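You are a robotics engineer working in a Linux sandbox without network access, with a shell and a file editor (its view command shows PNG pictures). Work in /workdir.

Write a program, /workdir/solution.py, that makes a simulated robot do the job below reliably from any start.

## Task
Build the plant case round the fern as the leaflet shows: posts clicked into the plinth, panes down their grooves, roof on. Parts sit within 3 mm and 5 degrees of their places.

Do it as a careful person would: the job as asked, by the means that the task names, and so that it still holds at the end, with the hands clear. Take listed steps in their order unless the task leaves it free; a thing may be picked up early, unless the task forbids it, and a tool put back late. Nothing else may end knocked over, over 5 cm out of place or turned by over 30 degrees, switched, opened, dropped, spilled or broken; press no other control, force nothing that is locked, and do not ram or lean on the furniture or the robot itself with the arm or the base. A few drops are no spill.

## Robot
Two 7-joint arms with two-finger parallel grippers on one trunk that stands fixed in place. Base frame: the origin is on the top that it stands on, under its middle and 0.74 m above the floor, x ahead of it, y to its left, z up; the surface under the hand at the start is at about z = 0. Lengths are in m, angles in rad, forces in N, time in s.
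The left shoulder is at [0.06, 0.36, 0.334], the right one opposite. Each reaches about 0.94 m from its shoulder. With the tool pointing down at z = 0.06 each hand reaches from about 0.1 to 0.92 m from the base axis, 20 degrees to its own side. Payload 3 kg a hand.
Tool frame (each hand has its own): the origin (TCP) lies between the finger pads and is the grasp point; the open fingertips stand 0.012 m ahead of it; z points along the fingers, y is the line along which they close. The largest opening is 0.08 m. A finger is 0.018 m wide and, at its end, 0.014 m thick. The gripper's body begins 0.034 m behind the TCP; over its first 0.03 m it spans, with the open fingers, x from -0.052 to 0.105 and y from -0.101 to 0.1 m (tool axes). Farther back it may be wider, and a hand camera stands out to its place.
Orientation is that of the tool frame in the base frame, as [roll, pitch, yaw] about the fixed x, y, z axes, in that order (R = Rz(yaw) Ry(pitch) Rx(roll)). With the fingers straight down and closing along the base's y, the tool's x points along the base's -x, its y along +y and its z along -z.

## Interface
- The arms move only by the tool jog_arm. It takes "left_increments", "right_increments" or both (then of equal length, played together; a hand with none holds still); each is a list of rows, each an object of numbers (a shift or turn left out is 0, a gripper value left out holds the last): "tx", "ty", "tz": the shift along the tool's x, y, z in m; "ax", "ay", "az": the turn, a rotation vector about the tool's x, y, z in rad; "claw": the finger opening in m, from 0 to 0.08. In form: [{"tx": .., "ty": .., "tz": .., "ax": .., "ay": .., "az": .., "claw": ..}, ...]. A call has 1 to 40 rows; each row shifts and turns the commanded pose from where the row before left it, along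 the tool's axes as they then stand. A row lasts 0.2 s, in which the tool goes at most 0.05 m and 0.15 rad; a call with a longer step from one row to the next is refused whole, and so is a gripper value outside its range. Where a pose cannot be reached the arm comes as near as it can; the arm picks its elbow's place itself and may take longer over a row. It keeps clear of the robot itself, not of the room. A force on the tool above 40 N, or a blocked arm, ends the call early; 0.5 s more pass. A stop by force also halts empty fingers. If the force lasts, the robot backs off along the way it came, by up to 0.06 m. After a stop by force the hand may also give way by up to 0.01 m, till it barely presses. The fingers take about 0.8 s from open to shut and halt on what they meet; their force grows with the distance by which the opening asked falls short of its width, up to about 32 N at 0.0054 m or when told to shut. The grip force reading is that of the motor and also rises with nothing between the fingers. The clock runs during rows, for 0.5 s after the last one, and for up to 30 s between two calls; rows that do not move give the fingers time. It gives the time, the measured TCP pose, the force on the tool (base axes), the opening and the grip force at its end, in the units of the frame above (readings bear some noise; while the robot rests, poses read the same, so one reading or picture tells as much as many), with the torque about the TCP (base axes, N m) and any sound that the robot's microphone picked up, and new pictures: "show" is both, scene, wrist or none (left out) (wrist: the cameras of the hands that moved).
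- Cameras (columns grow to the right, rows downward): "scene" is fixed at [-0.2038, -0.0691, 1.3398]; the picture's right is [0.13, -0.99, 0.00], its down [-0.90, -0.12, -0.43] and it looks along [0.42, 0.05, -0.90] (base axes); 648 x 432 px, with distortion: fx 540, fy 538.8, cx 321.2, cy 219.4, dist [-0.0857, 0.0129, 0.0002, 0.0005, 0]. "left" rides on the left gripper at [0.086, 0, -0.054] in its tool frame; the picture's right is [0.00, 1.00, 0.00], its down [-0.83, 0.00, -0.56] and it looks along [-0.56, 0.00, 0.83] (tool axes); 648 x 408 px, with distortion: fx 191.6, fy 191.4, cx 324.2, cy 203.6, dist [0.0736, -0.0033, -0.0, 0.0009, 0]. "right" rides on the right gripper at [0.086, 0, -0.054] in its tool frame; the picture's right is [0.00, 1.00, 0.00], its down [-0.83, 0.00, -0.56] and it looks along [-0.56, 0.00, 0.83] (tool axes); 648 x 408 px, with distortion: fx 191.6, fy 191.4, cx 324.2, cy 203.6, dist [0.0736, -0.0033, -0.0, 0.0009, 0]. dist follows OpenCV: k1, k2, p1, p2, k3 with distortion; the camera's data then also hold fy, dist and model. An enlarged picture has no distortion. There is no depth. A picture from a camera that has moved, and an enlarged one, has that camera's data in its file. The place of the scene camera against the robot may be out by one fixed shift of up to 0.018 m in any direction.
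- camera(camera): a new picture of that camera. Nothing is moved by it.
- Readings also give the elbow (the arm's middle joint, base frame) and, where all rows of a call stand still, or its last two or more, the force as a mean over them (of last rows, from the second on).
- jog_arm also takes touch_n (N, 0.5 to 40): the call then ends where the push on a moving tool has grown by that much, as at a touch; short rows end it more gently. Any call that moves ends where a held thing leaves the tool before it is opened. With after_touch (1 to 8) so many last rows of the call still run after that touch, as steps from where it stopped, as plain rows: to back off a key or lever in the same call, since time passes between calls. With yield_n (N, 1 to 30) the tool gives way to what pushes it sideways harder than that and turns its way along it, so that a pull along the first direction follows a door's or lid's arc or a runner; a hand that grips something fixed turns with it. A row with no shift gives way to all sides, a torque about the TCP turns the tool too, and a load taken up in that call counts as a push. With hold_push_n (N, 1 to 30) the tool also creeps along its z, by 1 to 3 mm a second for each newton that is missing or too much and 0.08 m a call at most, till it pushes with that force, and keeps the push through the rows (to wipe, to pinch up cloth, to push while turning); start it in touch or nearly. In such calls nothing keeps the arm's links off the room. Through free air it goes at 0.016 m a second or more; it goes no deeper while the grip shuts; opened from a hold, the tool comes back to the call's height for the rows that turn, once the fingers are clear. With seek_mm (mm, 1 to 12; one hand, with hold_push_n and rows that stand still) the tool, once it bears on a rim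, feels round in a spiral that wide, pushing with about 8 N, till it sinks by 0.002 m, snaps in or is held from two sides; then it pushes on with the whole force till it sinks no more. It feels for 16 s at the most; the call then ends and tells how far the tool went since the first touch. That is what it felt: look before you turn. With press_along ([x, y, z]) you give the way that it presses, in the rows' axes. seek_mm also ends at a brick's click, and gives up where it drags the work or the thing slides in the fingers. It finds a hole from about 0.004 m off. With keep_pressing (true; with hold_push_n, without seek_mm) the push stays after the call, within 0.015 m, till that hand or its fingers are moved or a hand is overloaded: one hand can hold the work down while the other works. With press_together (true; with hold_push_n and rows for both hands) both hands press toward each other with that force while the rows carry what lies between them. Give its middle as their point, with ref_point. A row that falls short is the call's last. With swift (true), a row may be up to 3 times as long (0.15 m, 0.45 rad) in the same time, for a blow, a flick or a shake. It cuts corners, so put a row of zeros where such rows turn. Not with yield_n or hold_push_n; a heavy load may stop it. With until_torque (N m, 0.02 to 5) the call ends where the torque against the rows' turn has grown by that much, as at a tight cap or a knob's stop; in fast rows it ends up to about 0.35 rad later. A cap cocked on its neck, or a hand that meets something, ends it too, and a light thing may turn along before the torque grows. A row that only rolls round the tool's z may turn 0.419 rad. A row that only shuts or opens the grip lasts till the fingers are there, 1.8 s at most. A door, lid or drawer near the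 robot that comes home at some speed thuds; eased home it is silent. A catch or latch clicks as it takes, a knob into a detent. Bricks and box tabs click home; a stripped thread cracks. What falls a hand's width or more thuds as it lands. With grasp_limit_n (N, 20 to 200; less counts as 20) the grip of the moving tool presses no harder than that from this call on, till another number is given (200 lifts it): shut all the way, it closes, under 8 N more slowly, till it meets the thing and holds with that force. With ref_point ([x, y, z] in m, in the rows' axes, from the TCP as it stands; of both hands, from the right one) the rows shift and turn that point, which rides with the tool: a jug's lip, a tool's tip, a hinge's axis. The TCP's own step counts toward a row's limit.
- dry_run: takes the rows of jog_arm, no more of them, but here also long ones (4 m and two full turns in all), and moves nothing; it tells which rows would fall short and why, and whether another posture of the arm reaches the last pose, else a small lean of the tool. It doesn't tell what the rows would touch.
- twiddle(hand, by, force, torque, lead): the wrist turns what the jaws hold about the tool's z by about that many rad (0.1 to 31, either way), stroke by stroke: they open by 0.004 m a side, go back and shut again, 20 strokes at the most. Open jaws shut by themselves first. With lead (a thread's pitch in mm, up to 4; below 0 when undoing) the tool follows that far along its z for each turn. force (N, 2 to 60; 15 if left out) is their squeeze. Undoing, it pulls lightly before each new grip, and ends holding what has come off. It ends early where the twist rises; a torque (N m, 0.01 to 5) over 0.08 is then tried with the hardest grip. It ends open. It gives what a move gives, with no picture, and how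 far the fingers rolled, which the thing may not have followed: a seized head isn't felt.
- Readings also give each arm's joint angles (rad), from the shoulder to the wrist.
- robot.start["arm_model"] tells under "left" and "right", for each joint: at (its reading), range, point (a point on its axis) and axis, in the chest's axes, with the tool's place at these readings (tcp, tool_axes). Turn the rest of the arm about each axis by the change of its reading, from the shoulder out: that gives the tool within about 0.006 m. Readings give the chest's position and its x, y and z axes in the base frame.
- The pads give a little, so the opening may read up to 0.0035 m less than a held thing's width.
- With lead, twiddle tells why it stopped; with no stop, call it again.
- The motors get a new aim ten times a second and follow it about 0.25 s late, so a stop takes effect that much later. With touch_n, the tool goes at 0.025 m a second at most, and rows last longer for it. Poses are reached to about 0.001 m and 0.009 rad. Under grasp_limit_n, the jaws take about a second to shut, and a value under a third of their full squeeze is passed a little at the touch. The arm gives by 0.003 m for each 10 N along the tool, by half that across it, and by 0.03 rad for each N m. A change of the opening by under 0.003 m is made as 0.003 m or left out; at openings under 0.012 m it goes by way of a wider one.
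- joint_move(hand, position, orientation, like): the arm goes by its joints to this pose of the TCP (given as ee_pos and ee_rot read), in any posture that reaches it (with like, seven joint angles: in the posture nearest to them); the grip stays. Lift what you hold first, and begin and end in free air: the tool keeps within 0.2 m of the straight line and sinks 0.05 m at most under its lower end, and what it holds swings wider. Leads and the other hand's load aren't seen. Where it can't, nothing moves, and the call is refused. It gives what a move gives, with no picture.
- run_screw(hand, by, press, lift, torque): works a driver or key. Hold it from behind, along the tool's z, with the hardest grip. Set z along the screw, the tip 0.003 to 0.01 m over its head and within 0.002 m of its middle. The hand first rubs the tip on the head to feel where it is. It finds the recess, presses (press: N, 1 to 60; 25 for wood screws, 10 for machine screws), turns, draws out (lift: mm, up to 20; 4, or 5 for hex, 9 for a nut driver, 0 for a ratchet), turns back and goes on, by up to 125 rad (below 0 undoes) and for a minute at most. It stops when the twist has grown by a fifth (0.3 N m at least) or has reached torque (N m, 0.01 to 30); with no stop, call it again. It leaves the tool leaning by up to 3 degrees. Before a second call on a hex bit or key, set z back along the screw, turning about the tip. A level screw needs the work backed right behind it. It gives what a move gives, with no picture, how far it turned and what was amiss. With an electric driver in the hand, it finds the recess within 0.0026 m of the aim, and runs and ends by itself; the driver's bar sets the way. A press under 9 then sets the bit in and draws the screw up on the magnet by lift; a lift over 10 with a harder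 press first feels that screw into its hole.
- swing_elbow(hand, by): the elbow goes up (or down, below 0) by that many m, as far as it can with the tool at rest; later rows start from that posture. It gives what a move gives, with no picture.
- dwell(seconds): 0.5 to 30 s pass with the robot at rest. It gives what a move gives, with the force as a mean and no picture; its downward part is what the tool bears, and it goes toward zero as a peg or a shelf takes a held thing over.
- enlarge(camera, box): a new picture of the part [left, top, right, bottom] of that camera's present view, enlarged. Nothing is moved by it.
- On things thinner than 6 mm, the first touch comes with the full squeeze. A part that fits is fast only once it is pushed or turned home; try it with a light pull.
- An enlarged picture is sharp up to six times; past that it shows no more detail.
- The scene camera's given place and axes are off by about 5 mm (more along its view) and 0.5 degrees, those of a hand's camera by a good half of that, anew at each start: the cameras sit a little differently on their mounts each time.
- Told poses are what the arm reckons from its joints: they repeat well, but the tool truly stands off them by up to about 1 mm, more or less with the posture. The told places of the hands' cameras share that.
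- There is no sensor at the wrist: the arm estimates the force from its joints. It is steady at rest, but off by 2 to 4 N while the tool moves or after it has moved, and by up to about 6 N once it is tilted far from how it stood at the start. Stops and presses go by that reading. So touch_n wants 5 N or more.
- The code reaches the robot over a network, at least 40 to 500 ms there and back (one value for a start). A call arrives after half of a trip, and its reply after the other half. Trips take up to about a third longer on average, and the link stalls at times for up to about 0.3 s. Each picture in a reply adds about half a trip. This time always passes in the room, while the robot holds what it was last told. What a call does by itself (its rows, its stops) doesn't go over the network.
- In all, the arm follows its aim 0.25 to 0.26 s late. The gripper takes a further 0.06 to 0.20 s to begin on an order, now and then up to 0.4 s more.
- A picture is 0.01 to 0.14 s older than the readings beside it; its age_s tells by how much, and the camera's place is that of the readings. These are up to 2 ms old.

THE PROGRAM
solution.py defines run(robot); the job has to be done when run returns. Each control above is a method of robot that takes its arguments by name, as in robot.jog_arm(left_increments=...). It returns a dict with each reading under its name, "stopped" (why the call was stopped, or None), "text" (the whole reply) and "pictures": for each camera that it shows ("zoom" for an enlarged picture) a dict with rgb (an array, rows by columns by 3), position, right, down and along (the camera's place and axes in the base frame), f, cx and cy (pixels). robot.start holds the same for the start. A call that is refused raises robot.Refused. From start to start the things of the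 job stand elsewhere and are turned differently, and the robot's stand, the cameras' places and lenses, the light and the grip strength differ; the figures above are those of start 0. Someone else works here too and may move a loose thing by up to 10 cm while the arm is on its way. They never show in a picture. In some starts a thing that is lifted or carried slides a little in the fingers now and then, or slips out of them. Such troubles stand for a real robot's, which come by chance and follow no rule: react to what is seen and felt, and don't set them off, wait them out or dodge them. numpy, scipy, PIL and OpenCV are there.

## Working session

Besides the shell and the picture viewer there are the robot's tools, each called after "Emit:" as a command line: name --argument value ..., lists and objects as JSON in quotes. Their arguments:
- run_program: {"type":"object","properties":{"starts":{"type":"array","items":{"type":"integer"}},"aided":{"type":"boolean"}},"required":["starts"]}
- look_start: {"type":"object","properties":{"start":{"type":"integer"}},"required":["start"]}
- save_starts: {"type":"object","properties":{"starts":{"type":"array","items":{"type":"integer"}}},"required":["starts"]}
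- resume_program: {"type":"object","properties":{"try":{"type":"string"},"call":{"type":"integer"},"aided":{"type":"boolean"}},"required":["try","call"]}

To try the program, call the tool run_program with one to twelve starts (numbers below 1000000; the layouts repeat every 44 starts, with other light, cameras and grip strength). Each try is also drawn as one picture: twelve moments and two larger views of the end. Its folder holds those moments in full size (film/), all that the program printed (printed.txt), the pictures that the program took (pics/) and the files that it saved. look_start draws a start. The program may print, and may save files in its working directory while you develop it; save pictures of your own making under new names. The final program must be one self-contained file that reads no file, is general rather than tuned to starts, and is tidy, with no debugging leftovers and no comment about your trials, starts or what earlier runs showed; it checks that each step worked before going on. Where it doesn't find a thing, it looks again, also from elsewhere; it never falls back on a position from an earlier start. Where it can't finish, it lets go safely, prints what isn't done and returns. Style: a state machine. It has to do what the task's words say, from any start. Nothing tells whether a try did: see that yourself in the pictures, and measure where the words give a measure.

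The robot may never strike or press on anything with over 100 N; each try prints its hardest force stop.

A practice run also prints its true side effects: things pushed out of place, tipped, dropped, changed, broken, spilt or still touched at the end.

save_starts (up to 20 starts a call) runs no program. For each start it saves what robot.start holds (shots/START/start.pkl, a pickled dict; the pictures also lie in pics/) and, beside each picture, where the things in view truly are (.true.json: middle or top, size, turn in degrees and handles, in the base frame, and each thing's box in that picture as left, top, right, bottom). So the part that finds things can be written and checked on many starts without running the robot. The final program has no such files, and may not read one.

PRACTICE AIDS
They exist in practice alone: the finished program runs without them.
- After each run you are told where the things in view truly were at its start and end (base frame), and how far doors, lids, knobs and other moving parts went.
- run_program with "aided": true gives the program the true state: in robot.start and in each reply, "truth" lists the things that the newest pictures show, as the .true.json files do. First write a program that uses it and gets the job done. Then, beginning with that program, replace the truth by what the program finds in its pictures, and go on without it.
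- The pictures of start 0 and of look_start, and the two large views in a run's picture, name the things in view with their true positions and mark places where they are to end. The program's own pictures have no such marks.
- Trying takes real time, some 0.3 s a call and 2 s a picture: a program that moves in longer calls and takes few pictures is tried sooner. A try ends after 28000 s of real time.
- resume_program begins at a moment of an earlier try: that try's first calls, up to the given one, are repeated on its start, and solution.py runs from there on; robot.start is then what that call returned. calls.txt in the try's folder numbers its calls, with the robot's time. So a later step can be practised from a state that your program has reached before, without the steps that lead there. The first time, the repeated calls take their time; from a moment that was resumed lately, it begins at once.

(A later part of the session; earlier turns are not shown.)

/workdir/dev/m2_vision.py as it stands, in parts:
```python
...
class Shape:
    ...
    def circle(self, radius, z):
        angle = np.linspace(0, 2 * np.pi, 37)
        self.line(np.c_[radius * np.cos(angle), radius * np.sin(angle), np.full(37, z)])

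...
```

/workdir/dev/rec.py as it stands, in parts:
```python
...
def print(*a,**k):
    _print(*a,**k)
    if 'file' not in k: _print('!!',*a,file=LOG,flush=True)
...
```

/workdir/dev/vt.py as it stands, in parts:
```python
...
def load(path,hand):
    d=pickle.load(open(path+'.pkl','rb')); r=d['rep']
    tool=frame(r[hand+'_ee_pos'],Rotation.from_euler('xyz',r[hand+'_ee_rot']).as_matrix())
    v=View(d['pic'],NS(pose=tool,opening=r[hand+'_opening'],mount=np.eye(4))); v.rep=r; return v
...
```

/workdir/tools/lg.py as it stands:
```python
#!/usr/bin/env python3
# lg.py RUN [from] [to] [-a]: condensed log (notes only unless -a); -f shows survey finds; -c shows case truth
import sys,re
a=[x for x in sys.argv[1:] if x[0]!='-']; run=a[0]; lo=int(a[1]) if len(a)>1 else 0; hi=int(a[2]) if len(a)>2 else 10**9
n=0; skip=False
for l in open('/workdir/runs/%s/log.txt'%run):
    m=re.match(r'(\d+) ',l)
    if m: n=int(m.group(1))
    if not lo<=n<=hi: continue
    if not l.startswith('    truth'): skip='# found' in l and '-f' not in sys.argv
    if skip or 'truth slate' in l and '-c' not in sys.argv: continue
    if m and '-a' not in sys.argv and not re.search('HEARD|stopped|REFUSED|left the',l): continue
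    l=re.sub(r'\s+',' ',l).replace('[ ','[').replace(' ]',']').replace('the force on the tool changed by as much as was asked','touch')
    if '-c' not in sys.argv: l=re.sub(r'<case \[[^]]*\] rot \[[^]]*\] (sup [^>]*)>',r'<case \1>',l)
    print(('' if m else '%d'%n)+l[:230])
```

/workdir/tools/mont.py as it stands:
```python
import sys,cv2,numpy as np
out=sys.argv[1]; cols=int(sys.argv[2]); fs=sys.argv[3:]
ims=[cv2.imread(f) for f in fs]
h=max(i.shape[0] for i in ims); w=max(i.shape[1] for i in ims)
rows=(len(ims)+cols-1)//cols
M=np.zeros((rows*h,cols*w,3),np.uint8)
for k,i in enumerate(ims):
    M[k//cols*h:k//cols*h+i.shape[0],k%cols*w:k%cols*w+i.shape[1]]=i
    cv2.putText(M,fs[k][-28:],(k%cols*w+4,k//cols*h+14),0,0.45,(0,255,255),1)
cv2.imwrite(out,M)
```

```bash
cd /workdir && cat dev/m2b_find.py; cat tools/ed.py; cat dev/fake3.py; ls runs | tail -30
```

```text
# ---------------------------------------------------------------- finding things by their colours

GREEN, CLAY, LEAF, BRASS, WARM, DARK, PAPER, WEIGHT = range(8)
CELL = 0.003
CARVE = 0.1             # green counts by its harmonic mean, so one view that misses it carves it away
BENCH = np.array([[-0.26, -0.72], [0.78, 0.75]])


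def ramp(value, low, high):
    return np.clip((value - low) / (high - low), 0, 1)


def colour_layers(view):
    """How much each pixel looks like each material, times what the pixel counts for."""
    level = np.log(cv2.GaussianBlur(view.rgb, (0, 0), 0.7) + 10)
    level -= np.median(level[::4, ::4].reshape(-1, 3), 0)
    red, blue, light = level[..., 0] - level[..., 1], level[..., 2] - level[..., 1], level[..., 1]
    grid = np.mgrid[2:view.size[0]:4, 2:view.size[1]:4].T
    rays = cv2.undistortPoints(((grid - view.centre) / view.focal).reshape(-1, 1, 2), np.eye(3), view.lens)[:, 0]
    camera = inverse(view.tool) @ view.camera
    free = ~view.gripper.hides(camera[:3, 3], carry(camera, np.c_[rays, np.ones(len(rays))]))
    weight = cv2.resize(cv2.erode(free.reshape(grid.shape[:2]).astype(np.float32), None), tuple(view.size))
    layers = [ramp(-red - 0.65 * blue - 0.14 * np.minimum(light, 0), 0.07, 0.17) * ramp(blue, -0.45, -0.3),
              ramp(red, 0.22, 0.34) * ramp(blue, -0.6, -0.4),
              ramp(-red, 0.1, 0.25) * ramp(-blue, 0.2, 0.35),
              ramp(-blue, 0.3, 0.55) * ramp(red, -0.05, 0.05),
              ramp(red - blue, -0.08, 0.25),
              ramp(-light, 0.3, 1.0),
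              ramp(light - cv2.GaussianBlur(light, (0, 0), 25), 0.0, 0.2) * ramp(red - blue, 0.25, 0.15),
              np.ones_like(red)]
    layers = np.dstack(layers).astype(np.float32)
    layers[..., GREEN] = 1 / (layers[..., GREEN] + CARVE)
    return layers * weight[..., None]


def full_score(marks):
    return 255 * np.maximum(marks[:, 4], 0).sum()


class Survey:
    """Several wide views, projected onto level sheets above the bench, on which things are sought by their marks."""

    def __init__(self, views):
        self.views, self.layers, self.sheets = views, [colour_layers(view) for view in views], {}
        self.grid = np.moveaxis(np.mgrid[BENCH[0, 0]:BENCH[1, 0]:CELL, BENCH[0, 1]:BENCH[1, 1]:CELL], 0, 2)

    def sheet(self, level):
        if level not in self.sheets:
            points = np.dstack([self.grid, np.full(self.grid.shape[:2], level * 0.005)]).astype(np.float32)
            total = 0
            for view, layers in zip(self.views, self.layers):
                local = carry(inverse(view.camera).astype(np.float32), points)
                pixels = view.pixels(local)
                nearness = (0.3 / np.linalg.norm(local, axis=2, keepdims=True)) ** 2
                total = total + np.dstack([pick_pixels(half, pixels) for half in np.dsplit(layers, 2)]) * nearness
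            sheet = np.moveaxis(total / (total[..., WEIGHT:] + 0.03), 2, 0).astype(np.float32, order="C")
            sheet[GREEN] = 1 / (sheet[GREEN] + (1 - sheet[WEIGHT]) * 2) - CARVE
            self.sheets[level] = np.round(np.clip(sheet[:WEIGHT], 0, 1) * 255).astype(np.uint8)
        return self.sheets[level]

    def nearest_views(self, point):
        views = [view for view in self.views if view.covers(view.pixels(carry(inverse(view.camera), point)), 20)]
        return sorted(views, key=lambda view: np.linalg.norm(view.camera[:3, 3] - point))[:3]

    def score(self, marks, pose):
        """How well the marks show at one pose."""
        total = 0.0
        for point, (material, weight) in zip(carry(pose, marks[:, :3]), marks[:, 3:]):
            i, j = np.clip(np.round((point[:2] - BENCH[0]) / CELL).astype(int), 0, np.array(self.grid.shape[:2]) - 1)
            total += weight * self.sheet(round(point[2] / 0.005))[int(material)][i, j]
        return total / full_score(marks)

    def find(self, marks, rests, count=1, taken=()):
        """The best (score, pose) pairs for marks (x, y, z, material, weight) among the rests, anywhere on the bench."""
        border = 45
        rows, columns = np.array(self.grid.shape[:2]) - 2 * border
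        best, which = np.full((rows, columns), -np.inf, np.float32), np.zeros((rows, columns), int)
        for k, rest in enumerate(rests):
            score = np.zeros((rows, columns), np.float32)
            for (x, y, z), (material, weight) in zip(carry(rest, marks[:, :3]), marks[:, 3:]):
                i, j = border + round(x / CELL), border + round(y / CELL)
                sheet = self.sheet(round(z / 0.005))[int(material)]
                score += np.multiply(sheet[i:i + rows, j:j + columns], weight, dtype=np.float32)
            which[score > best] = k
            best = np.maximum(best, score)
        places = np.dstack([self.grid[border:-border, border:-border], np.zeros((rows, columns))])
        if len(taken):
            best[block_distance(places + 0.001 * UP, taken) <= 0] = -np.inf
        found = []
        for _ in range(count if rests else 0):
            at = np.unravel_index(np.argmax(best), best.shape)
            found.append((best[at] / full_score(marks), shifted(rests[which[at]], places[at])))
            best[np.linalg.norm(places - places[at], axis=2) < 0.03] = -np.inf
        return found


def spots(material, weight, points):
    """Marks at these points that share one weight."""
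    return np.array([(*point, material, weight / len(points)) for point in points])


def round_about(radius, z, count=8, x=0.0, y=0.0):
    return [(x + radius * np.cos(a), y + radius * np.sin(a), z) for a in np.arange(count) * 2 * np.pi / count]


def turned(rest, period, step):
    return [upright((0, 0, 0), yaw * DEG) @ rest for yaw in np.arange(0, period, step)]


PLINTH_MARKS = np.vstack([
    spots(WARM, 1, round_about(0.0273, 0.029, 12)),
    spots(WARM, -1, round_about(0.04, PLINTH_TOP) + [(0.06 * a, 0.045 * b, PLINTH_TOP) for a, b in CORNERS]),
    spots(DARK, 1, [(*SOCKET * corner, PLINTH_TOP) for corner in CORNERS]),
    spots(DARK, -1, [(*(SOCKET - back) * corner, PLINTH_TOP) for corner in CORNERS for back in 0.016 * np.eye(2)])])
FERN_MARKS = np.vstack([
    spots(CLAY, 2, [point for z in (0.008, 0.022, 0.036) for point in round_about(0.016, z, 6)]),
    spots(CLAY, -1.5, round_about(0.04, 0.025) + [(0, 0, -0.02), (0, 0, 0.075)]),
    spots(LEAF, 1, [(0, 0, z) for z in (0.07, 0.08, 0.09)])])
POST_MARKS = np.vstack([
    spots(GREEN, 1, [(0, 0, z) for z in (0.03, 0.06, 0.09, 0.12)]),
    spots(GREEN, 1, round_about(0.006, 0.148, 4)),
    spots(GREEN, -1.5, round_about(0.021, 0.148) + round_about(0.021, 0.1, 4) + [(0, 0, 0.175)])])
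ROOF_MARKS = np.vstack([
    spots(GREEN, 2, [(x, 0.067 * b, 0.011) for x in np.linspace(-0.085, 0.085, 5) for b in (-1, 1)]
          + [(0.087 * a, y, 0.011) for y in (-0.035, 0, 0.035) for a in (-1, 1)]),
    spots(GREEN, -2, [(x, y * b, 0.011) for x in (-0.05, 0, 0.05) for y in (0.045, 0.084) for b in (-1, 1)]
          + [(x * a, y, 0.011) for y in (-0.03, 0.03) for x in (0.062, 0.104) for a in (-1, 1)]),
    spots(BRASS, 1, round_about(0.004, 0.066, 4))])
LEAFLET_HALF, LEAFLET_SLOPE, LEAFLET_TOP = 0.21, 0.51, 0.265
LEAFLET_MARKS = np.vstack([
    spots(PAPER, 1, [(0.004, y, 0.008) for y in np.linspace(-0.13, 0.13, 9)]),
    spots(PAPER, -1, [(-0.012, y, 0.0) for y in np.linspace(-0.13, 0.13, 9)])])


def pane_marks(half):
    rail = np.linspace(-half + 0.01, half - 0.01, 7)
    return np.vstack([
        spots(GREEN, 1, [(x, 0, 0.127) for x in rail]),
        spots(GREEN, 1, [(side * (half - 0.005), 0, z) for side in (-1, 1) for z in (0.04, 0.07, 0.1)]),
        spots(GREEN, -0.7, [(x, y, 0.131) for x in rail[1::2] for y in (-0.013, 0.013)]),
        spots(GREEN, -0.7, [(side * (half + 0.008), 0, z) for side in (-1, 1) for z in (0.1, 0.127)]),
        spots(GREEN, -0.3, [(x, 0, 0.07) for x in rail[2:5]])])
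def sub(p,a,b,new):
    s=open(p).read(); i=s.index(a); j=s.index(b,i) if b else len(s); open(p,'w').write(s[:i]+new+s[j:])
def rep(p,a,b):
    s=open(p).read(); assert a in s,a; open(p,'w').write(s.replace(a,b))
H='/workdir/dev/m0_head.py'; M='/workdir/dev/m1_motion.py'; V='/workdir/dev/m2_vision.py'; F='/workdir/dev/m2b_find.py'; J='/workdir/dev/m4_job.py'; P='/workdir/dev/m3_parts.py'; R='/workdir/dev/rec.py'
exec(open('/workdir/dev/fake2.py').read())
def FIT(f): return f
def snapjob(run,n):
    S=pickle.load(open('/workdir/runs/%s/s%03d.pkl'%(run,n),'rb')); start=pickle.load(open('/workdir/runs/%s/start.pkl'%run,'rb'))
    j=Job(NS(start=start)); j.reply={**j.reply,**S['last']}; j.plinth=Body(plinth_shape(),S['plinth']); j.room=S['room']; j.racks=S.get('racks',[]); j.loose=[Part(KINDS[k],p) for k,p in S['loose']]
    for k,s,p in S['built']: b=Part(KINDS[k],p); b.seat=KINDS[k].seats[s]; j.built.append(b)
    for a,(m,aim) in zip(j.arms,S['arms']): a.mount,a.aim=m,aim
    return j
def tightest(tool,opening,blocks):
    b=hand_balls(opening); at=carry(tool,b[:,:3]); d=np.array([block_distance(at,[k]) for k in blocks])-b[:,3]
    k,i=np.unravel_index(d.argmin(),d.shape); return 'free %.4f ball %s block %s'%(d.min(),b[i],np.array(blocks[k]))
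025_start11
025_start13
025_start14
025_start2
025_start24
025_start4
025_start41
025_start7
025_start8
025_start9
026_start0
027_start0
028_start15
028_start17
028_start18
028_start19
028_start21
028_start22
028_start23
028_start25
028_start27
028_start29
029_start18
029_start19
029_start21
029_start22
029_start23
029_start25
029_start27
029_start29
```

View /workdir/view/m1.png

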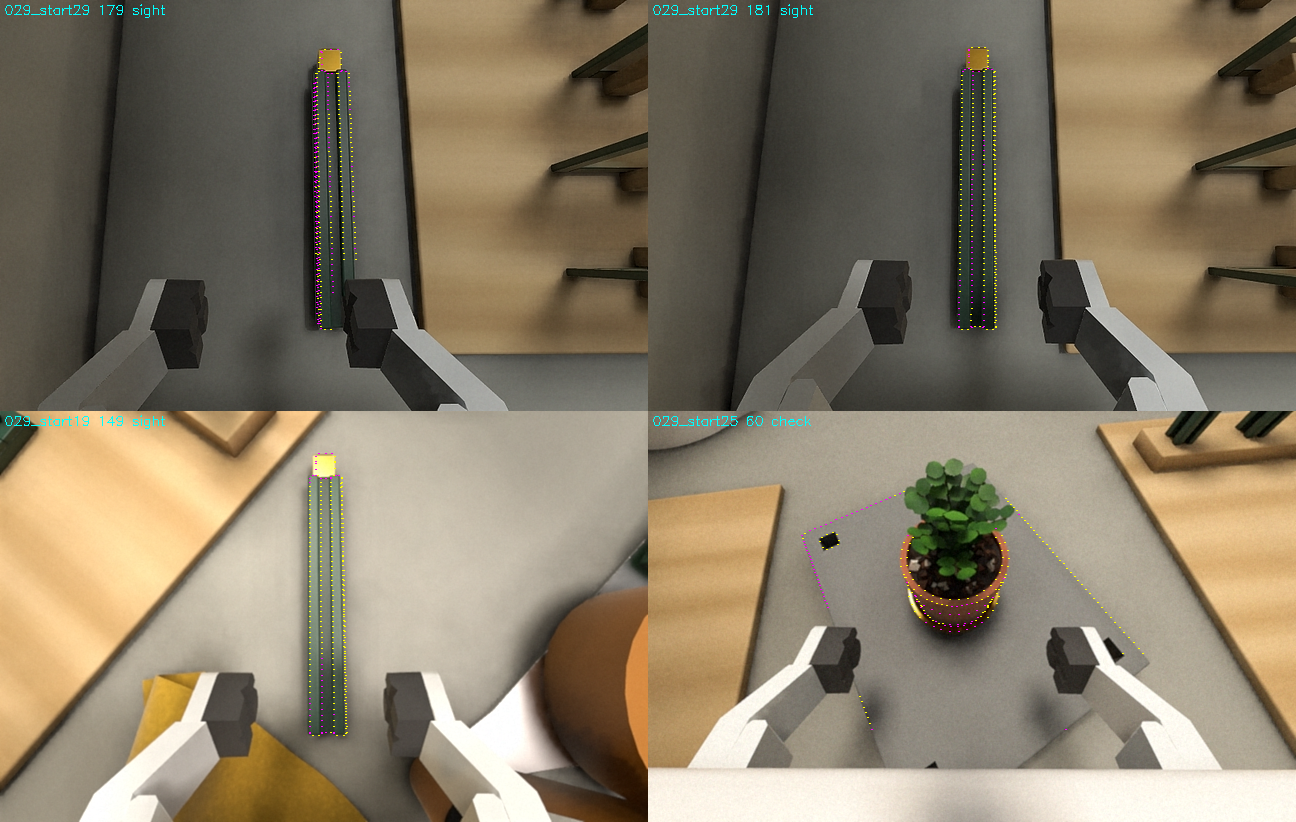

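```bash
cd /workdir && python3 tools/lg.py 029_start29 172 182 | cut -c1-260; python3 tools/mont.py view/m2.png 2 shots/29/pics/000_scene.png shots/19/pics/000_scene.png shots/25/pics/000_scene.png shots/18/pics/000_scene.png; ls shots/29/pics; python3 -c "
import json
for t in json.load(open('shots/29/pics/000_scene.true.json')): print(t if not isinstance(t,dict) else {k:v for k,v in t.items() if k in ('name','centre','size','yaw')})
" | head -40
```

```text
172 lay_aside jog right t 365.4 [0.3923, -0.4201, 0.0202] [3.138, 0.0, 3.142] F [-1.6, 1.4, -1.0] o 0.0172 {'touch_n': 5, 'e': '-0.7 -0.1 12.6'} stopped in row 8 (right hand): touch 
174!! the post is laid aside for a new grip 
174 # plan post right 10.5185 [-7.8 0. 126.] rot [180. 45. 180.] 
178 sight jog right t 376.4 [0.4988, -0.4491, 0.0957] [-3.142, -0.782, 3.141] F [-3.2, -0.2, -1.7] o 0.0402 {'e': '-5.7 20.9 -5.5'} stopped in row 2 (right hand): the force on the tool passed its limit at 40 N (the readings are fr
181 # sight <post [366.5 -416.9 8.5] rot [0.38 90. 0.] sup 0.52/0> 
181 truth corner post [0.441, -0.419, 0.009] yaw -90.0 tilt 90 mine-true [0.5 1.6 -0.5] yaw -90.4 tilt 90.0 
000_left.json
000_left.png
000_left.true.json
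000_right.json
000_right.png
000_right.true.json
000_scene.json
000_scene.png
000_scene.true.json
time_s
things
```

View /workdir/view/m2.png

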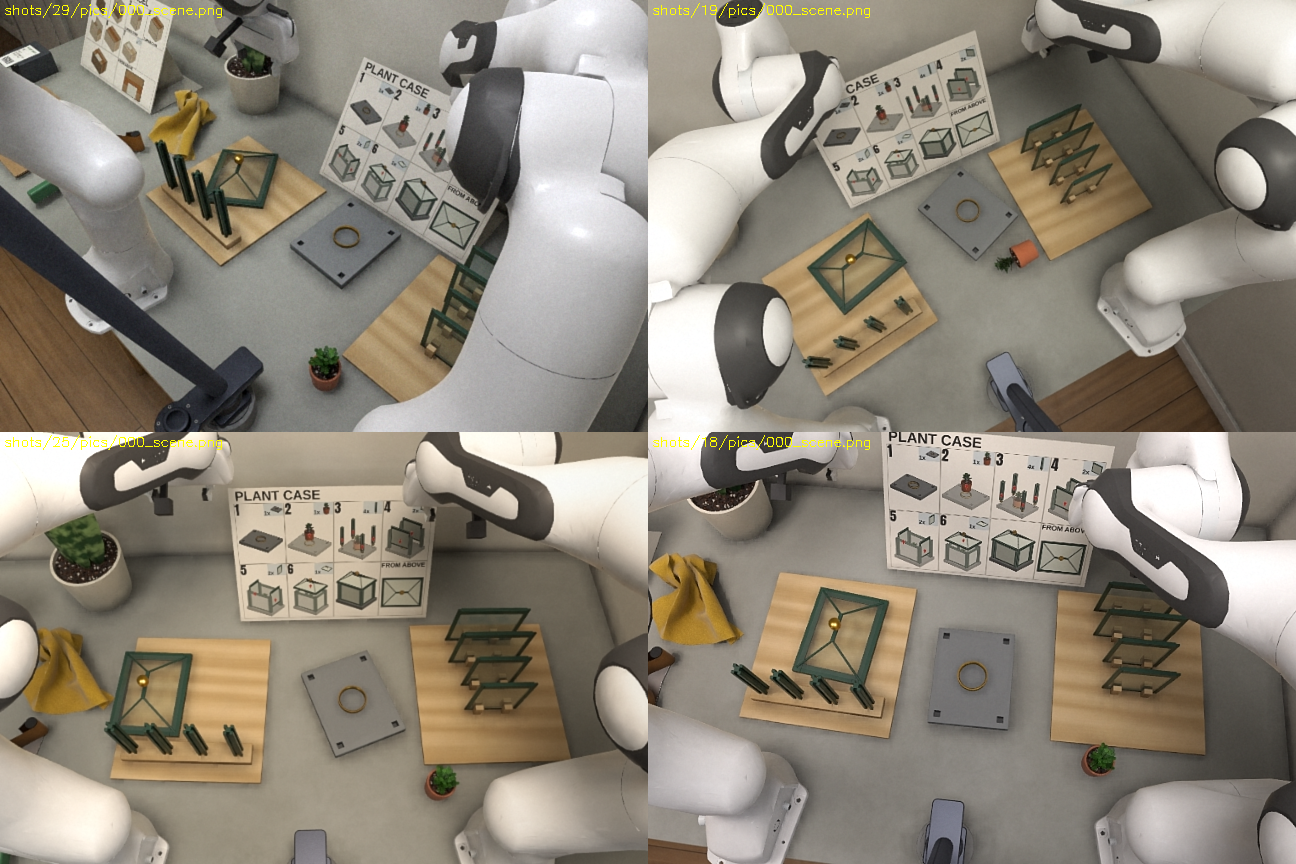

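```bash
cd /workdir && python3 - <<'E'
import json,glob,numpy as np
for s in range(44):
    T={}
    for f in glob.glob(f'shots/{s}/pics/*.true.json'):
        for t in json.load(open(f))['things']:
            c=t.get('centre') or t.get('middle') or t.get('top')
            T[(t['name'],tuple(np.round(c,2)))]=t
    if s==0:
        for k,t in T.items(): print(k,{a:b for a,b in t.items() if a in('size','yaw')})
    def g(n): return sorted([k[1] for k in T if n in k[0]],key=lambda c:c[1])
    print(s,'boards',[(float(c[0]),float(c[1])) for c in g('board')],'leaflet',[(float(c[0]),float(c[1])) for c in g('leaflet')],'plinth',[(float(c[0]),float(c[1])) for c in g('plinth')],'panes y',[float(c[1]) for c in g('pane')])
E
```

```text
('slate plinth', (np.float64(0.35), np.float64(-0.06), np.float64(0.02))) {'size': [0.194, 0.154, 0.03], 'yaw': -98.0}
('potted button fern', (np.float64(0.3), np.float64(-0.24), np.float64(0.06))) {'size': [0.055, 0.055, 0.101], 'yaw': -35.0}
('long pane', (np.float64(0.49), np.float64(-0.38), np.float64(0.08))) {'size': [0.149, 0.008, 0.131], 'yaw': -90.0}
('short pane', (np.float64(0.32), np.float64(-0.38), np.float64(0.08))) {'size': [0.109, 0.008, 0.131], 'yaw': -90.0}
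('short pane', (np.float64(0.38), np.float64(-0.38), np.float64(0.08))) {'size': [0.109, 0.008, 0.131], 'yaw': -90.0}
('long pane', (np.float64(0.43), np.float64(-0.38), np.float64(0.08))) {'size': [0.149, 0.008, 0.131], 'yaw': -90.0}
('hipped roof', (np.float64(0.47), np.float64(0.28), np.float64(0.05))) {'size': [0.188, 0.148, 0.076], 'yaw': -99.0}
('corner post', (np.float64(0.25), np.float64(0.35), np.float64(0.09))) {'size': [0.018, 0.018, 0.15], 'yaw': -93.0}
('corner post', (np.float64(0.24), np.float64(0.28), np.float64(0.09))) {'size': [0.018, 0.018, 0.15], 'yaw': -93.0}
('corner post', (np.float64(0.24), np.float64(0.21), np.float64(0.09))) {'size': [0.018, 0.018, 0.15], 'yaw': -93.0}
('corner post', (np.float64(0.24), np.float64(0.14), np.float64(0.09))) {'size': [0.018, 0.018, 0.15], 'yaw': -93.0}
('case leaflet', (np.float64(0.64), np.float64(-0.07), np.float64(0.13))) {'size': [0.42, 0.193, 0.265], 'yaw': -90.0}
('potted snake plant', (np.float64(0.65), np.float64(0.48), np.float64(0.29))) {'size': [0.156, 0.171, 0.578], 'yaw': 90.0}
('right case parts board', (np.float64(0.37), np.float64(-0.38), np.float64(0.02))) {'size': [0.3, 0.32, 0.037], 'yaw': -90.0}
('left case parts board', (np.float64(0.35), np.float64(0.24), np.float64(0.01))) {'size': [0.3, 0.32, 0.027], 'yaw': -93.0}
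('yellow cloth', (np.float64(0.45), np.float64(0.55), np.float64(0.02))) {}
0 boards [(0.37, -0.38), (0.35, 0.24)] leaflet [(0.64, -0.07)] plinth [(0.35, -0.06)] panes y [-0.38, -0.38, -0.38, -0.38]
1 boards [(0.37, -0.32), (0.35, 0.28)] leaflet [(0.64, -0.02)] plinth [(0.38, -0.04)] panes y [-0.32, -0.32, -0.32, -0.32]
2 boards [(0.37, -0.38), (0.35, 0.25)] leaflet [(0.64, -0.07)] plinth [(0.36, -0.04)] panes y [-0.38, -0.38, -0.38, -0.38]
3 boards [(0.37, -0.38), (0.35, 0.25)] leaflet [(0.64, -0.07)] plinth [(0.3, -0.06)] panes y [-0.38, -0.38, -0.38, -0.38]
4 boards [(0.37, -0.22), (0.36, 0.4)] leaflet [(0.64, 0.08)] plinth [(0.36, 0.07)] panes y [-0.22, -0.22, -0.22, -0.22]
5 boards [(0.37, -0.32), (0.35, 0.28)] leaflet [(0.65, 0.0)] plinth [(0.32, -0.03)] panes y [-0.32, -0.32, -0.32, -0.32]
6 boards [(0.37, -0.38), (0.35, 0.24)] leaflet [(0.65, -0.09)] plinth [(0.39, -0.07)] panes y [-0.38, -0.38, -0.38, -0.38]
7 boards [(0.37, -0.38), (0.35, 0.24)] leaflet [(0.64, -0.07)] plinth [(0.39, -0.08)] panes y [-0.38, -0.38, -0.38, -0.38]
8 boards [(0.37, -0.32), (0.35, 0.29)] leaflet [(0.64, -0.02)] plinth [(0.38, -0.02)] panes y [-0.32, -0.32, -0.32, -0.32]
9 boards [(0.37, -0.32), (0.36, 0.29)] leaflet [(0.64, 0.06)] plinth [(0.42, -0.03)] panes y [-0.32, -0.32, -0.32, -0.32]
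10 boards [(0.37, -0.38)] leaflet [(0.64, -0.07)] plinth [(0.35, -0.08)] panes y [-0.38, -0.38, -0.38, -0.38]
11 boards [(0.37, -0.38), (0.34, 0.24)] leaflet [(0.64, -0.07)] plinth [(0.4, -0.07)] panes y [-0.38, -0.38, -0.38, -0.38]
12 boards [(0.37, -0.28), (0.35, 0.33)] leaflet [(0.65, 0.01)] plinth [(0.32, 0.03)] panes y [-0.28, -0.28, -0.28, -0.28]
13 boards [(0.37, -0.38), (0.36, 0.25)] leaflet [(0.65, -0.07)] plinth [(0.37, -0.08)] panes y [-0.38, -0.38, -0.38, -0.38]
14 boards [(0.36, 0.33)] leaflet [(0.64, 0.06)] plinth [(0.34, 0.02)] panes y [-0.28, -0.28, -0.28, -0.28]
15 boards [(0.37, -0.38), (0.34, 0.23)] leaflet [(0.64, -0.07)] plinth [(0.32, -0.06)] panes y [-0.38, -0.38, -0.38, -0.38]
16 boards [(0.37, -0.38)] leaflet [(0.64, -0.07)] plinth [(0.31, -0.05)] panes y [-0.38, -0.38, -0.38, -0.38]
17 boards [(0.32, -0.28), (0.32, 0.34)] leaflet [(0.6, 0.02)] plinth [(0.28, 0.03)] panes y [-0.28, -0.28, -0.28, -0.28]
18 boards [(0.37, -0.32), (0.35, 0.28)] leaflet [(0.64, -0.02)] plinth [(0.32, -0.02)] panes y [-0.32, -0.32, -0.32, -0.32]
19 boards [(0.37, -0.38), (0.34, 0.24)] leaflet [(0.65, -0.06)] plinth [(0.41, -0.1)] panes y [-0.38, -0.38, -0.38, -0.38]
20 boards [(0.37, -0.38), (0.35, 0.26)] leaflet [(0.64, -0.07)] plinth [(0.3, -0.08)] panes y [-0.38, -0.38, -0.38, -0.38]
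21 boards [(0.35, 0.34)] leaflet [(0.65, 0.03)] plinth [(0.38, 0.02)] panes y [-0.28, -0.28, -0.28, -0.28]
22 boards [(0.37, -0.28), (0.36, 0.33)] leaflet [(0.64, 0.03)] plinth [(0.41, 0.02)] panes y [-0.28, -0.28, -0.28, -0.28]
23 boards [(0.37, -0.38), (0.34, 0.23)] leaflet [(0.64, -0.06)] plinth [(0.31, -0.08)] panes y [-0.38, -0.38, -0.38, -0.38]
24 boards [(0.32, -0.32), (0.32, 0.28)] leaflet [(0.59, -0.02)] plinth [(0.37, -0.04)] panes y [-0.32, -0.32, -0.32, -0.32]
25 boards [(0.37, -0.38), (0.34, 0.24)] leaflet [(0.65, -0.06)] plinth [(0.34, -0.09)] panes y [-0.38, -0.38, -0.38, -0.38]
26 boards [(0.37, -0.22), (0.37, 0.38)] leaflet [(0.64, 0.08)] plinth [(0.32, 0.11)] panes y [-0.22, -0.22, -0.22, -0.22]
27 boards [(0.37, -0.28), (0.35, 0.34)] leaflet [(0.64, 0.03)] plinth [(0.3, 0.03)] panes y [-0.28, -0.28, -0.28, -0.28]
28 boards [(0.37, -0.28), (0.37, 0.34)] leaflet [(0.64, 0.02)] plinth [(0.38, 0.05)] panes y [-0.28, -0.28, -0.28, -0.28]
29 boards [(0.37, -0.22), (0.36, 0.39)] leaflet [(0.64, 0.08)] plinth [(0.42, 0.09)] panes y [-0.22, -0.22, -0.22, -0.22]
30 boards [(0.32, 0.24)] leaflet [(0.59, -0.07)] plinth [(0.31, -0.07)] panes y [-0.38, -0.38, -0.38]
31 boards [(0.37, -0.28), (0.34, 0.33)] leaflet [(0.64, 0.03)] plinth [(0.38, 0.03)] panes y [-0.28, -0.28, -0.28, -0.28]
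32 boards [(0.37, -0.28), (0.35, 0.34)] leaflet [(0.64, 0.06)] plinth [(0.3, 0.02)] panes y [-0.28, -0.28, -0.28, -0.28]
33 boards [(0.37, -0.38), (0.35, 0.24)] leaflet [(0.65, -0.08)] plinth [(0.32, -0.08)] panes y [-0.38, -0.38, -0.38, -0.38]
34 boards [(0.37, -0.28), (0.36, 0.33)] leaflet [(0.64, 0.04)] plinth [(0.4, 0.04)] panes y [-0.28, -0.28, -0.28, -0.28]
35 boards [(0.37, -0.22), (0.34, 0.39)] leaflet [(0.64, 0.08)] plinth [(0.29, 0.08)] panes y [-0.22, -0.22, -0.22, -0.22]
36 boards [(0.37, -0.28), (0.37, 0.34)] leaflet [(0.64, 0.03)] plinth [(0.38, 0.06)] panes y [-0.28, -0.28, -0.28, -0.28]
37 boards [(0.37, -0.32), (0.37, 0.3)] leaflet [(0.64, -0.01)] plinth [(0.4, 0.02)] panes y [-0.32, -0.32, -0.32, -0.32]
38 boards [(0.32, -0.38)] leaflet [(0.59, -0.09)] plinth [(0.27, -0.07)] panes y [-0.38, -0.38, -0.38, -0.38]
39 boards [(0.32, -0.32), (0.31, 0.28)] leaflet [(0.59, -0.02)] plinth [(0.26, -0.02)] panes y [-0.32, -0.32, -0.32, -0.32]
40 boards [(0.37, -0.28), (0.35, 0.35)] leaflet [(0.64, 0.03)] plinth [(0.34, 0.03)] panes y [-0.28, -0.28, -0.28, -0.28]
41 boards [(0.37, -0.38), (0.36, 0.25)] leaflet [(0.64, -0.07)] plinth [(0.38, -0.05)] panes y [-0.38, -0.38, -0.38, -0.38]
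42 boards [(0.37, -0.32), (0.36, 0.28)] leaflet [(0.64, -0.02)] plinth [(0.33, -0.02)] panes y [-0.32, -0.32, -0.32, -0.32]
43 boards [(0.37, -0.38), (0.35, 0.24)] leaflet [(0.64, 0.02)] plinth [(0.32, -0.06)] panes y [-0.38, -0.38, -0.38, -0.38]
```

```bash
cd /workdir && cat dev/vt2.py dev/fake2.py | head -60; python3 - <<'E'
import json,cv2,numpy as np
ims=[]
for s in (4,26,29,35,12,17,19,24,38):
    im=cv2.imread(f'shots/{s}/pics/000_scene.png'); c=json.load(open(f'shots/{s}/pics/000_scene.json'))
    T=json.load(open(f'shots/{s}/pics/000_scene.true.json'))['things']+json.load(open(f'shots/{s}/pics/000_right.true.json'))['things']
    P=[t for t in T if 'pane' in t['name']]; key='centre' if 'centre' in P[0] else 'middle'
    y=P[0][key][1]; x=0.37 if s not in(17,24,38) else 0.32
    R=np.array([c['right'],c['down'],c['along']]); K=np.array([[c['f'],0,c['cx']],[0,c.get('fy',c['f']),c['cy']],[0,0,1]])
    def pr(p): return cv2.projectPoints((np.array(p,float)-c['position'])@R.T,np.zeros(3),np.zeros(3),K,np.array(c.get('dist') or [0]*5,float))[0][:,0]
    for p in pr([(xx,y-.32,0) for xx in np.arange(-.1,x+.38,.04)]+[(x+.37,yy,0) for yy in np.arange(y-.32,.8,.04)]): cv2.circle(im,tuple(int(v) for v in p),2,(0,0,255),-1)
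    cv2.putText(im,str(s),(5,20),0,.7,(0,255,255),2); ims.append(im)
cv2.imwrite('view/m2.png',np.vstack([np.hstack(ims[i:i+3]) for i in (0,3,6)]))
E
```

```text
exec(open('/workdir/dev/vt.py').read())
for m in ('m3_parts',): exec(open('/workdir/dev/%s.py'%m).read())
KIND={k.name:k for k in KINDS}
def lv(run,n):
    p='/workdir/runs/%s/v%03d.pkl'%(run,n); v=loadv(p); v.state=pickle.load(open(p,'rb'))['state']; v.n=n; return v
def lvs(run,label=None):
    out=[]
    for p in sorted(glob.glob('/workdir/runs/%s/v*.pkl'%run)):
        d=pickle.load(open(p,'rb'))
        if label is None or d['label'] in label: out.append(lv(run,int(p[-7:-4])))
    return out
def logged(run,n,scale=1):
    v=lv(run,n); im=cv2.resize(v.rgb[:,:,::-1].astype(np.uint8),None,fx=scale,fy=scale,interpolation=cv2.INTER_CUBIC)
    for k in range(n,n+3):
        try: F=pickle.load(open('/workdir/runs/%s/f%03d.pkl'%(run,k),'rb'))
        except FileNotFoundError: continue
        hit=False
        for m,px,g in F:
            if m==n:
                hit=True
                for p,s in zip(px,g):
                    q=np.round((p+.5)*scale-.5).astype(int); im[q[1],q[0]]=im[q[1],q[0]+1]=(0,255,255) if s>.4 else (255,0,255)
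        if hit: break
    cv2.putText(im,'%s %d %s'%(run,n,v.label),(4,14),0,.45,(255,255,0)); return im
import pickle,time,sys,json
for m in ('m0_head','m1_motion','m2_vision','m2b_find','m3_parts','m4_job'): exec(open('/workdir/dev/%s.py'%m).read())
np.set_printoptions(precision=3,suppress=True,linewidth=170)
from types import SimpleNamespace as NS
def TRACE(*a): pass
NM={'potted button fern':FERN,'corner post':POST,'hipped roof':ROOF,'long pane':LONG_PANE,'short pane':SHORT_PANE}
def truth(i):
    th={}
    for c in ['scene','left','right']:
        for t in json.load(open(f'/workdir/shots/{i}/pics/000_{c}.true.json'))['things']:
            th.setdefault(t['name'],{})[tuple(t['centre'])]=t
    return {k:list(v.values()) for k,v in th.items()}
def fakejob(i):
    j=Job(NS(start=pickle.load(open(f'/workdir/shots/{i}/start.pkl','rb')))); th=truth(i); j.th=th
    for a in j.arms: j.reply[a.hand+'_joint angles']=PARKED.tolist()
    tp=lambda t: upright([*t['centre'][:2],t['foot_top_z'][0]],t['yaw']*DEG)
    j.plinth=Body(plinth_shape(),tp(th['slate plinth'][0])); l=th['case leaflet'][0]['centre']
    j.room=leaflet_blocks(l[0]-.088,l[1],LEAFLET_HALF+.08)+[block(frame([0.65, max(0.55, th['hipped roof'][0]['centre'][1] + 0.23), 0]), (0.05, 0.07), 0.6, radius=0.085)]
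    for n,k in NM.items():
        for t in th.get(n,[]):
            pose=tp(t)
            if k is FERN and t['tilt']>30: pose=upright(t['centre'],(t['yaw']-90)*DEG)@frame(rotation=turn(EY*t['tilt']*DEG))@frame(-EZ*.0505)
            j.loose.append(Part(k,pose))
    return j
```

View /workdir/view/m2.png

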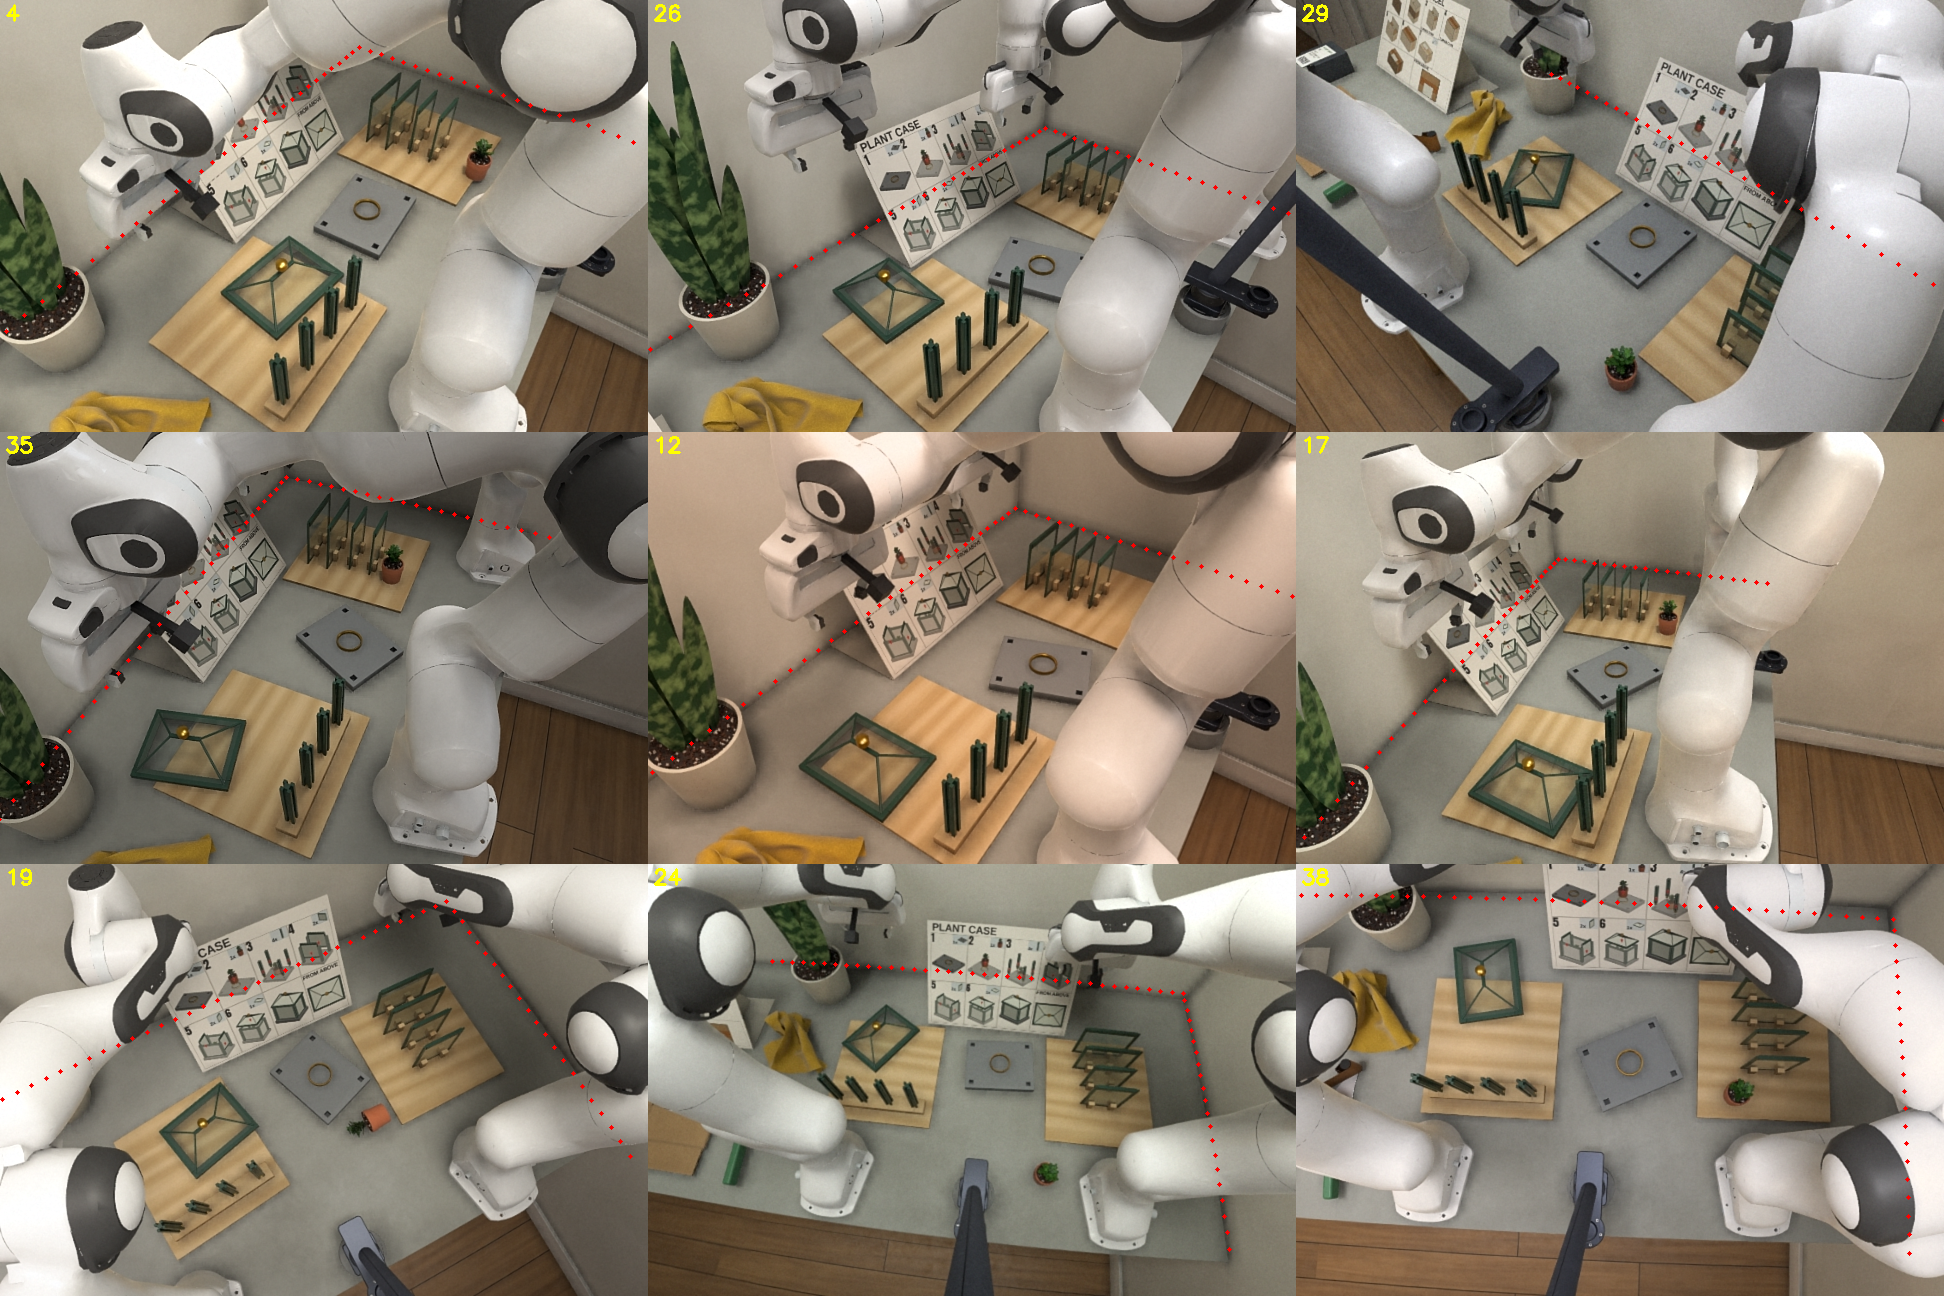

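```bash
cd /workdir; python3 - <<'E'
import json,glob,numpy as np
from collections import defaultdict
D=defaultdict(list)
for s in range(44):
    T={}
    for f in glob.glob(f'shots/{s}/pics/*.true.json'):
        for t in json.load(open(f))['things']:
            c=t.get('centre') or t.get('middle') or t.get('top')
            T[(t['name'],tuple(np.round(c,3)))]=t
    P=np.array([k[1] for k in T if 'pane' in k[0]]); o=np.array([P[:,0].max()-.0825,P[:,1].mean(),0])
    for k,t in T.items():
        if not any(w in k[0] for w in('pane','post','fern','plinth','roof')): D[k[0]].append((np.array(k[1])-o,t.get('size'),t.get('yaw')))
for k,v in D.items():
    a=np.array([x[0] for x in v]); print(k,len(v),a.min(0).round(3),a.max(0).round(3),v[0][1],sorted(set(round(x[2]) for x in v if x[2] is not None))[::4])
print(o)
E
```

```text
case leaflet 44 [0.233 0.281 0.133] [0.243 0.4   0.133] [0.42, 0.193, 0.265] [-91]
potted snake plant 44 [0.246 0.86  0.289] [0.248 0.86  0.289] [0.156, 0.171, 0.578] [90]
right case parts board 41 [-0.036  0.     0.019] [-0.035  0.     0.019] [0.3, 0.32, 0.037] [-90]
left case parts board 41 [-0.062  0.6    0.014] [-0.035  0.631  0.014] [0.3, 0.32, 0.027] [-95, -91, -87]
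yellow cloth 21 [0.041 0.923 0.025] [0.043 0.923 0.025] None []
[ 0.4055 -0.375   0.    ]
```

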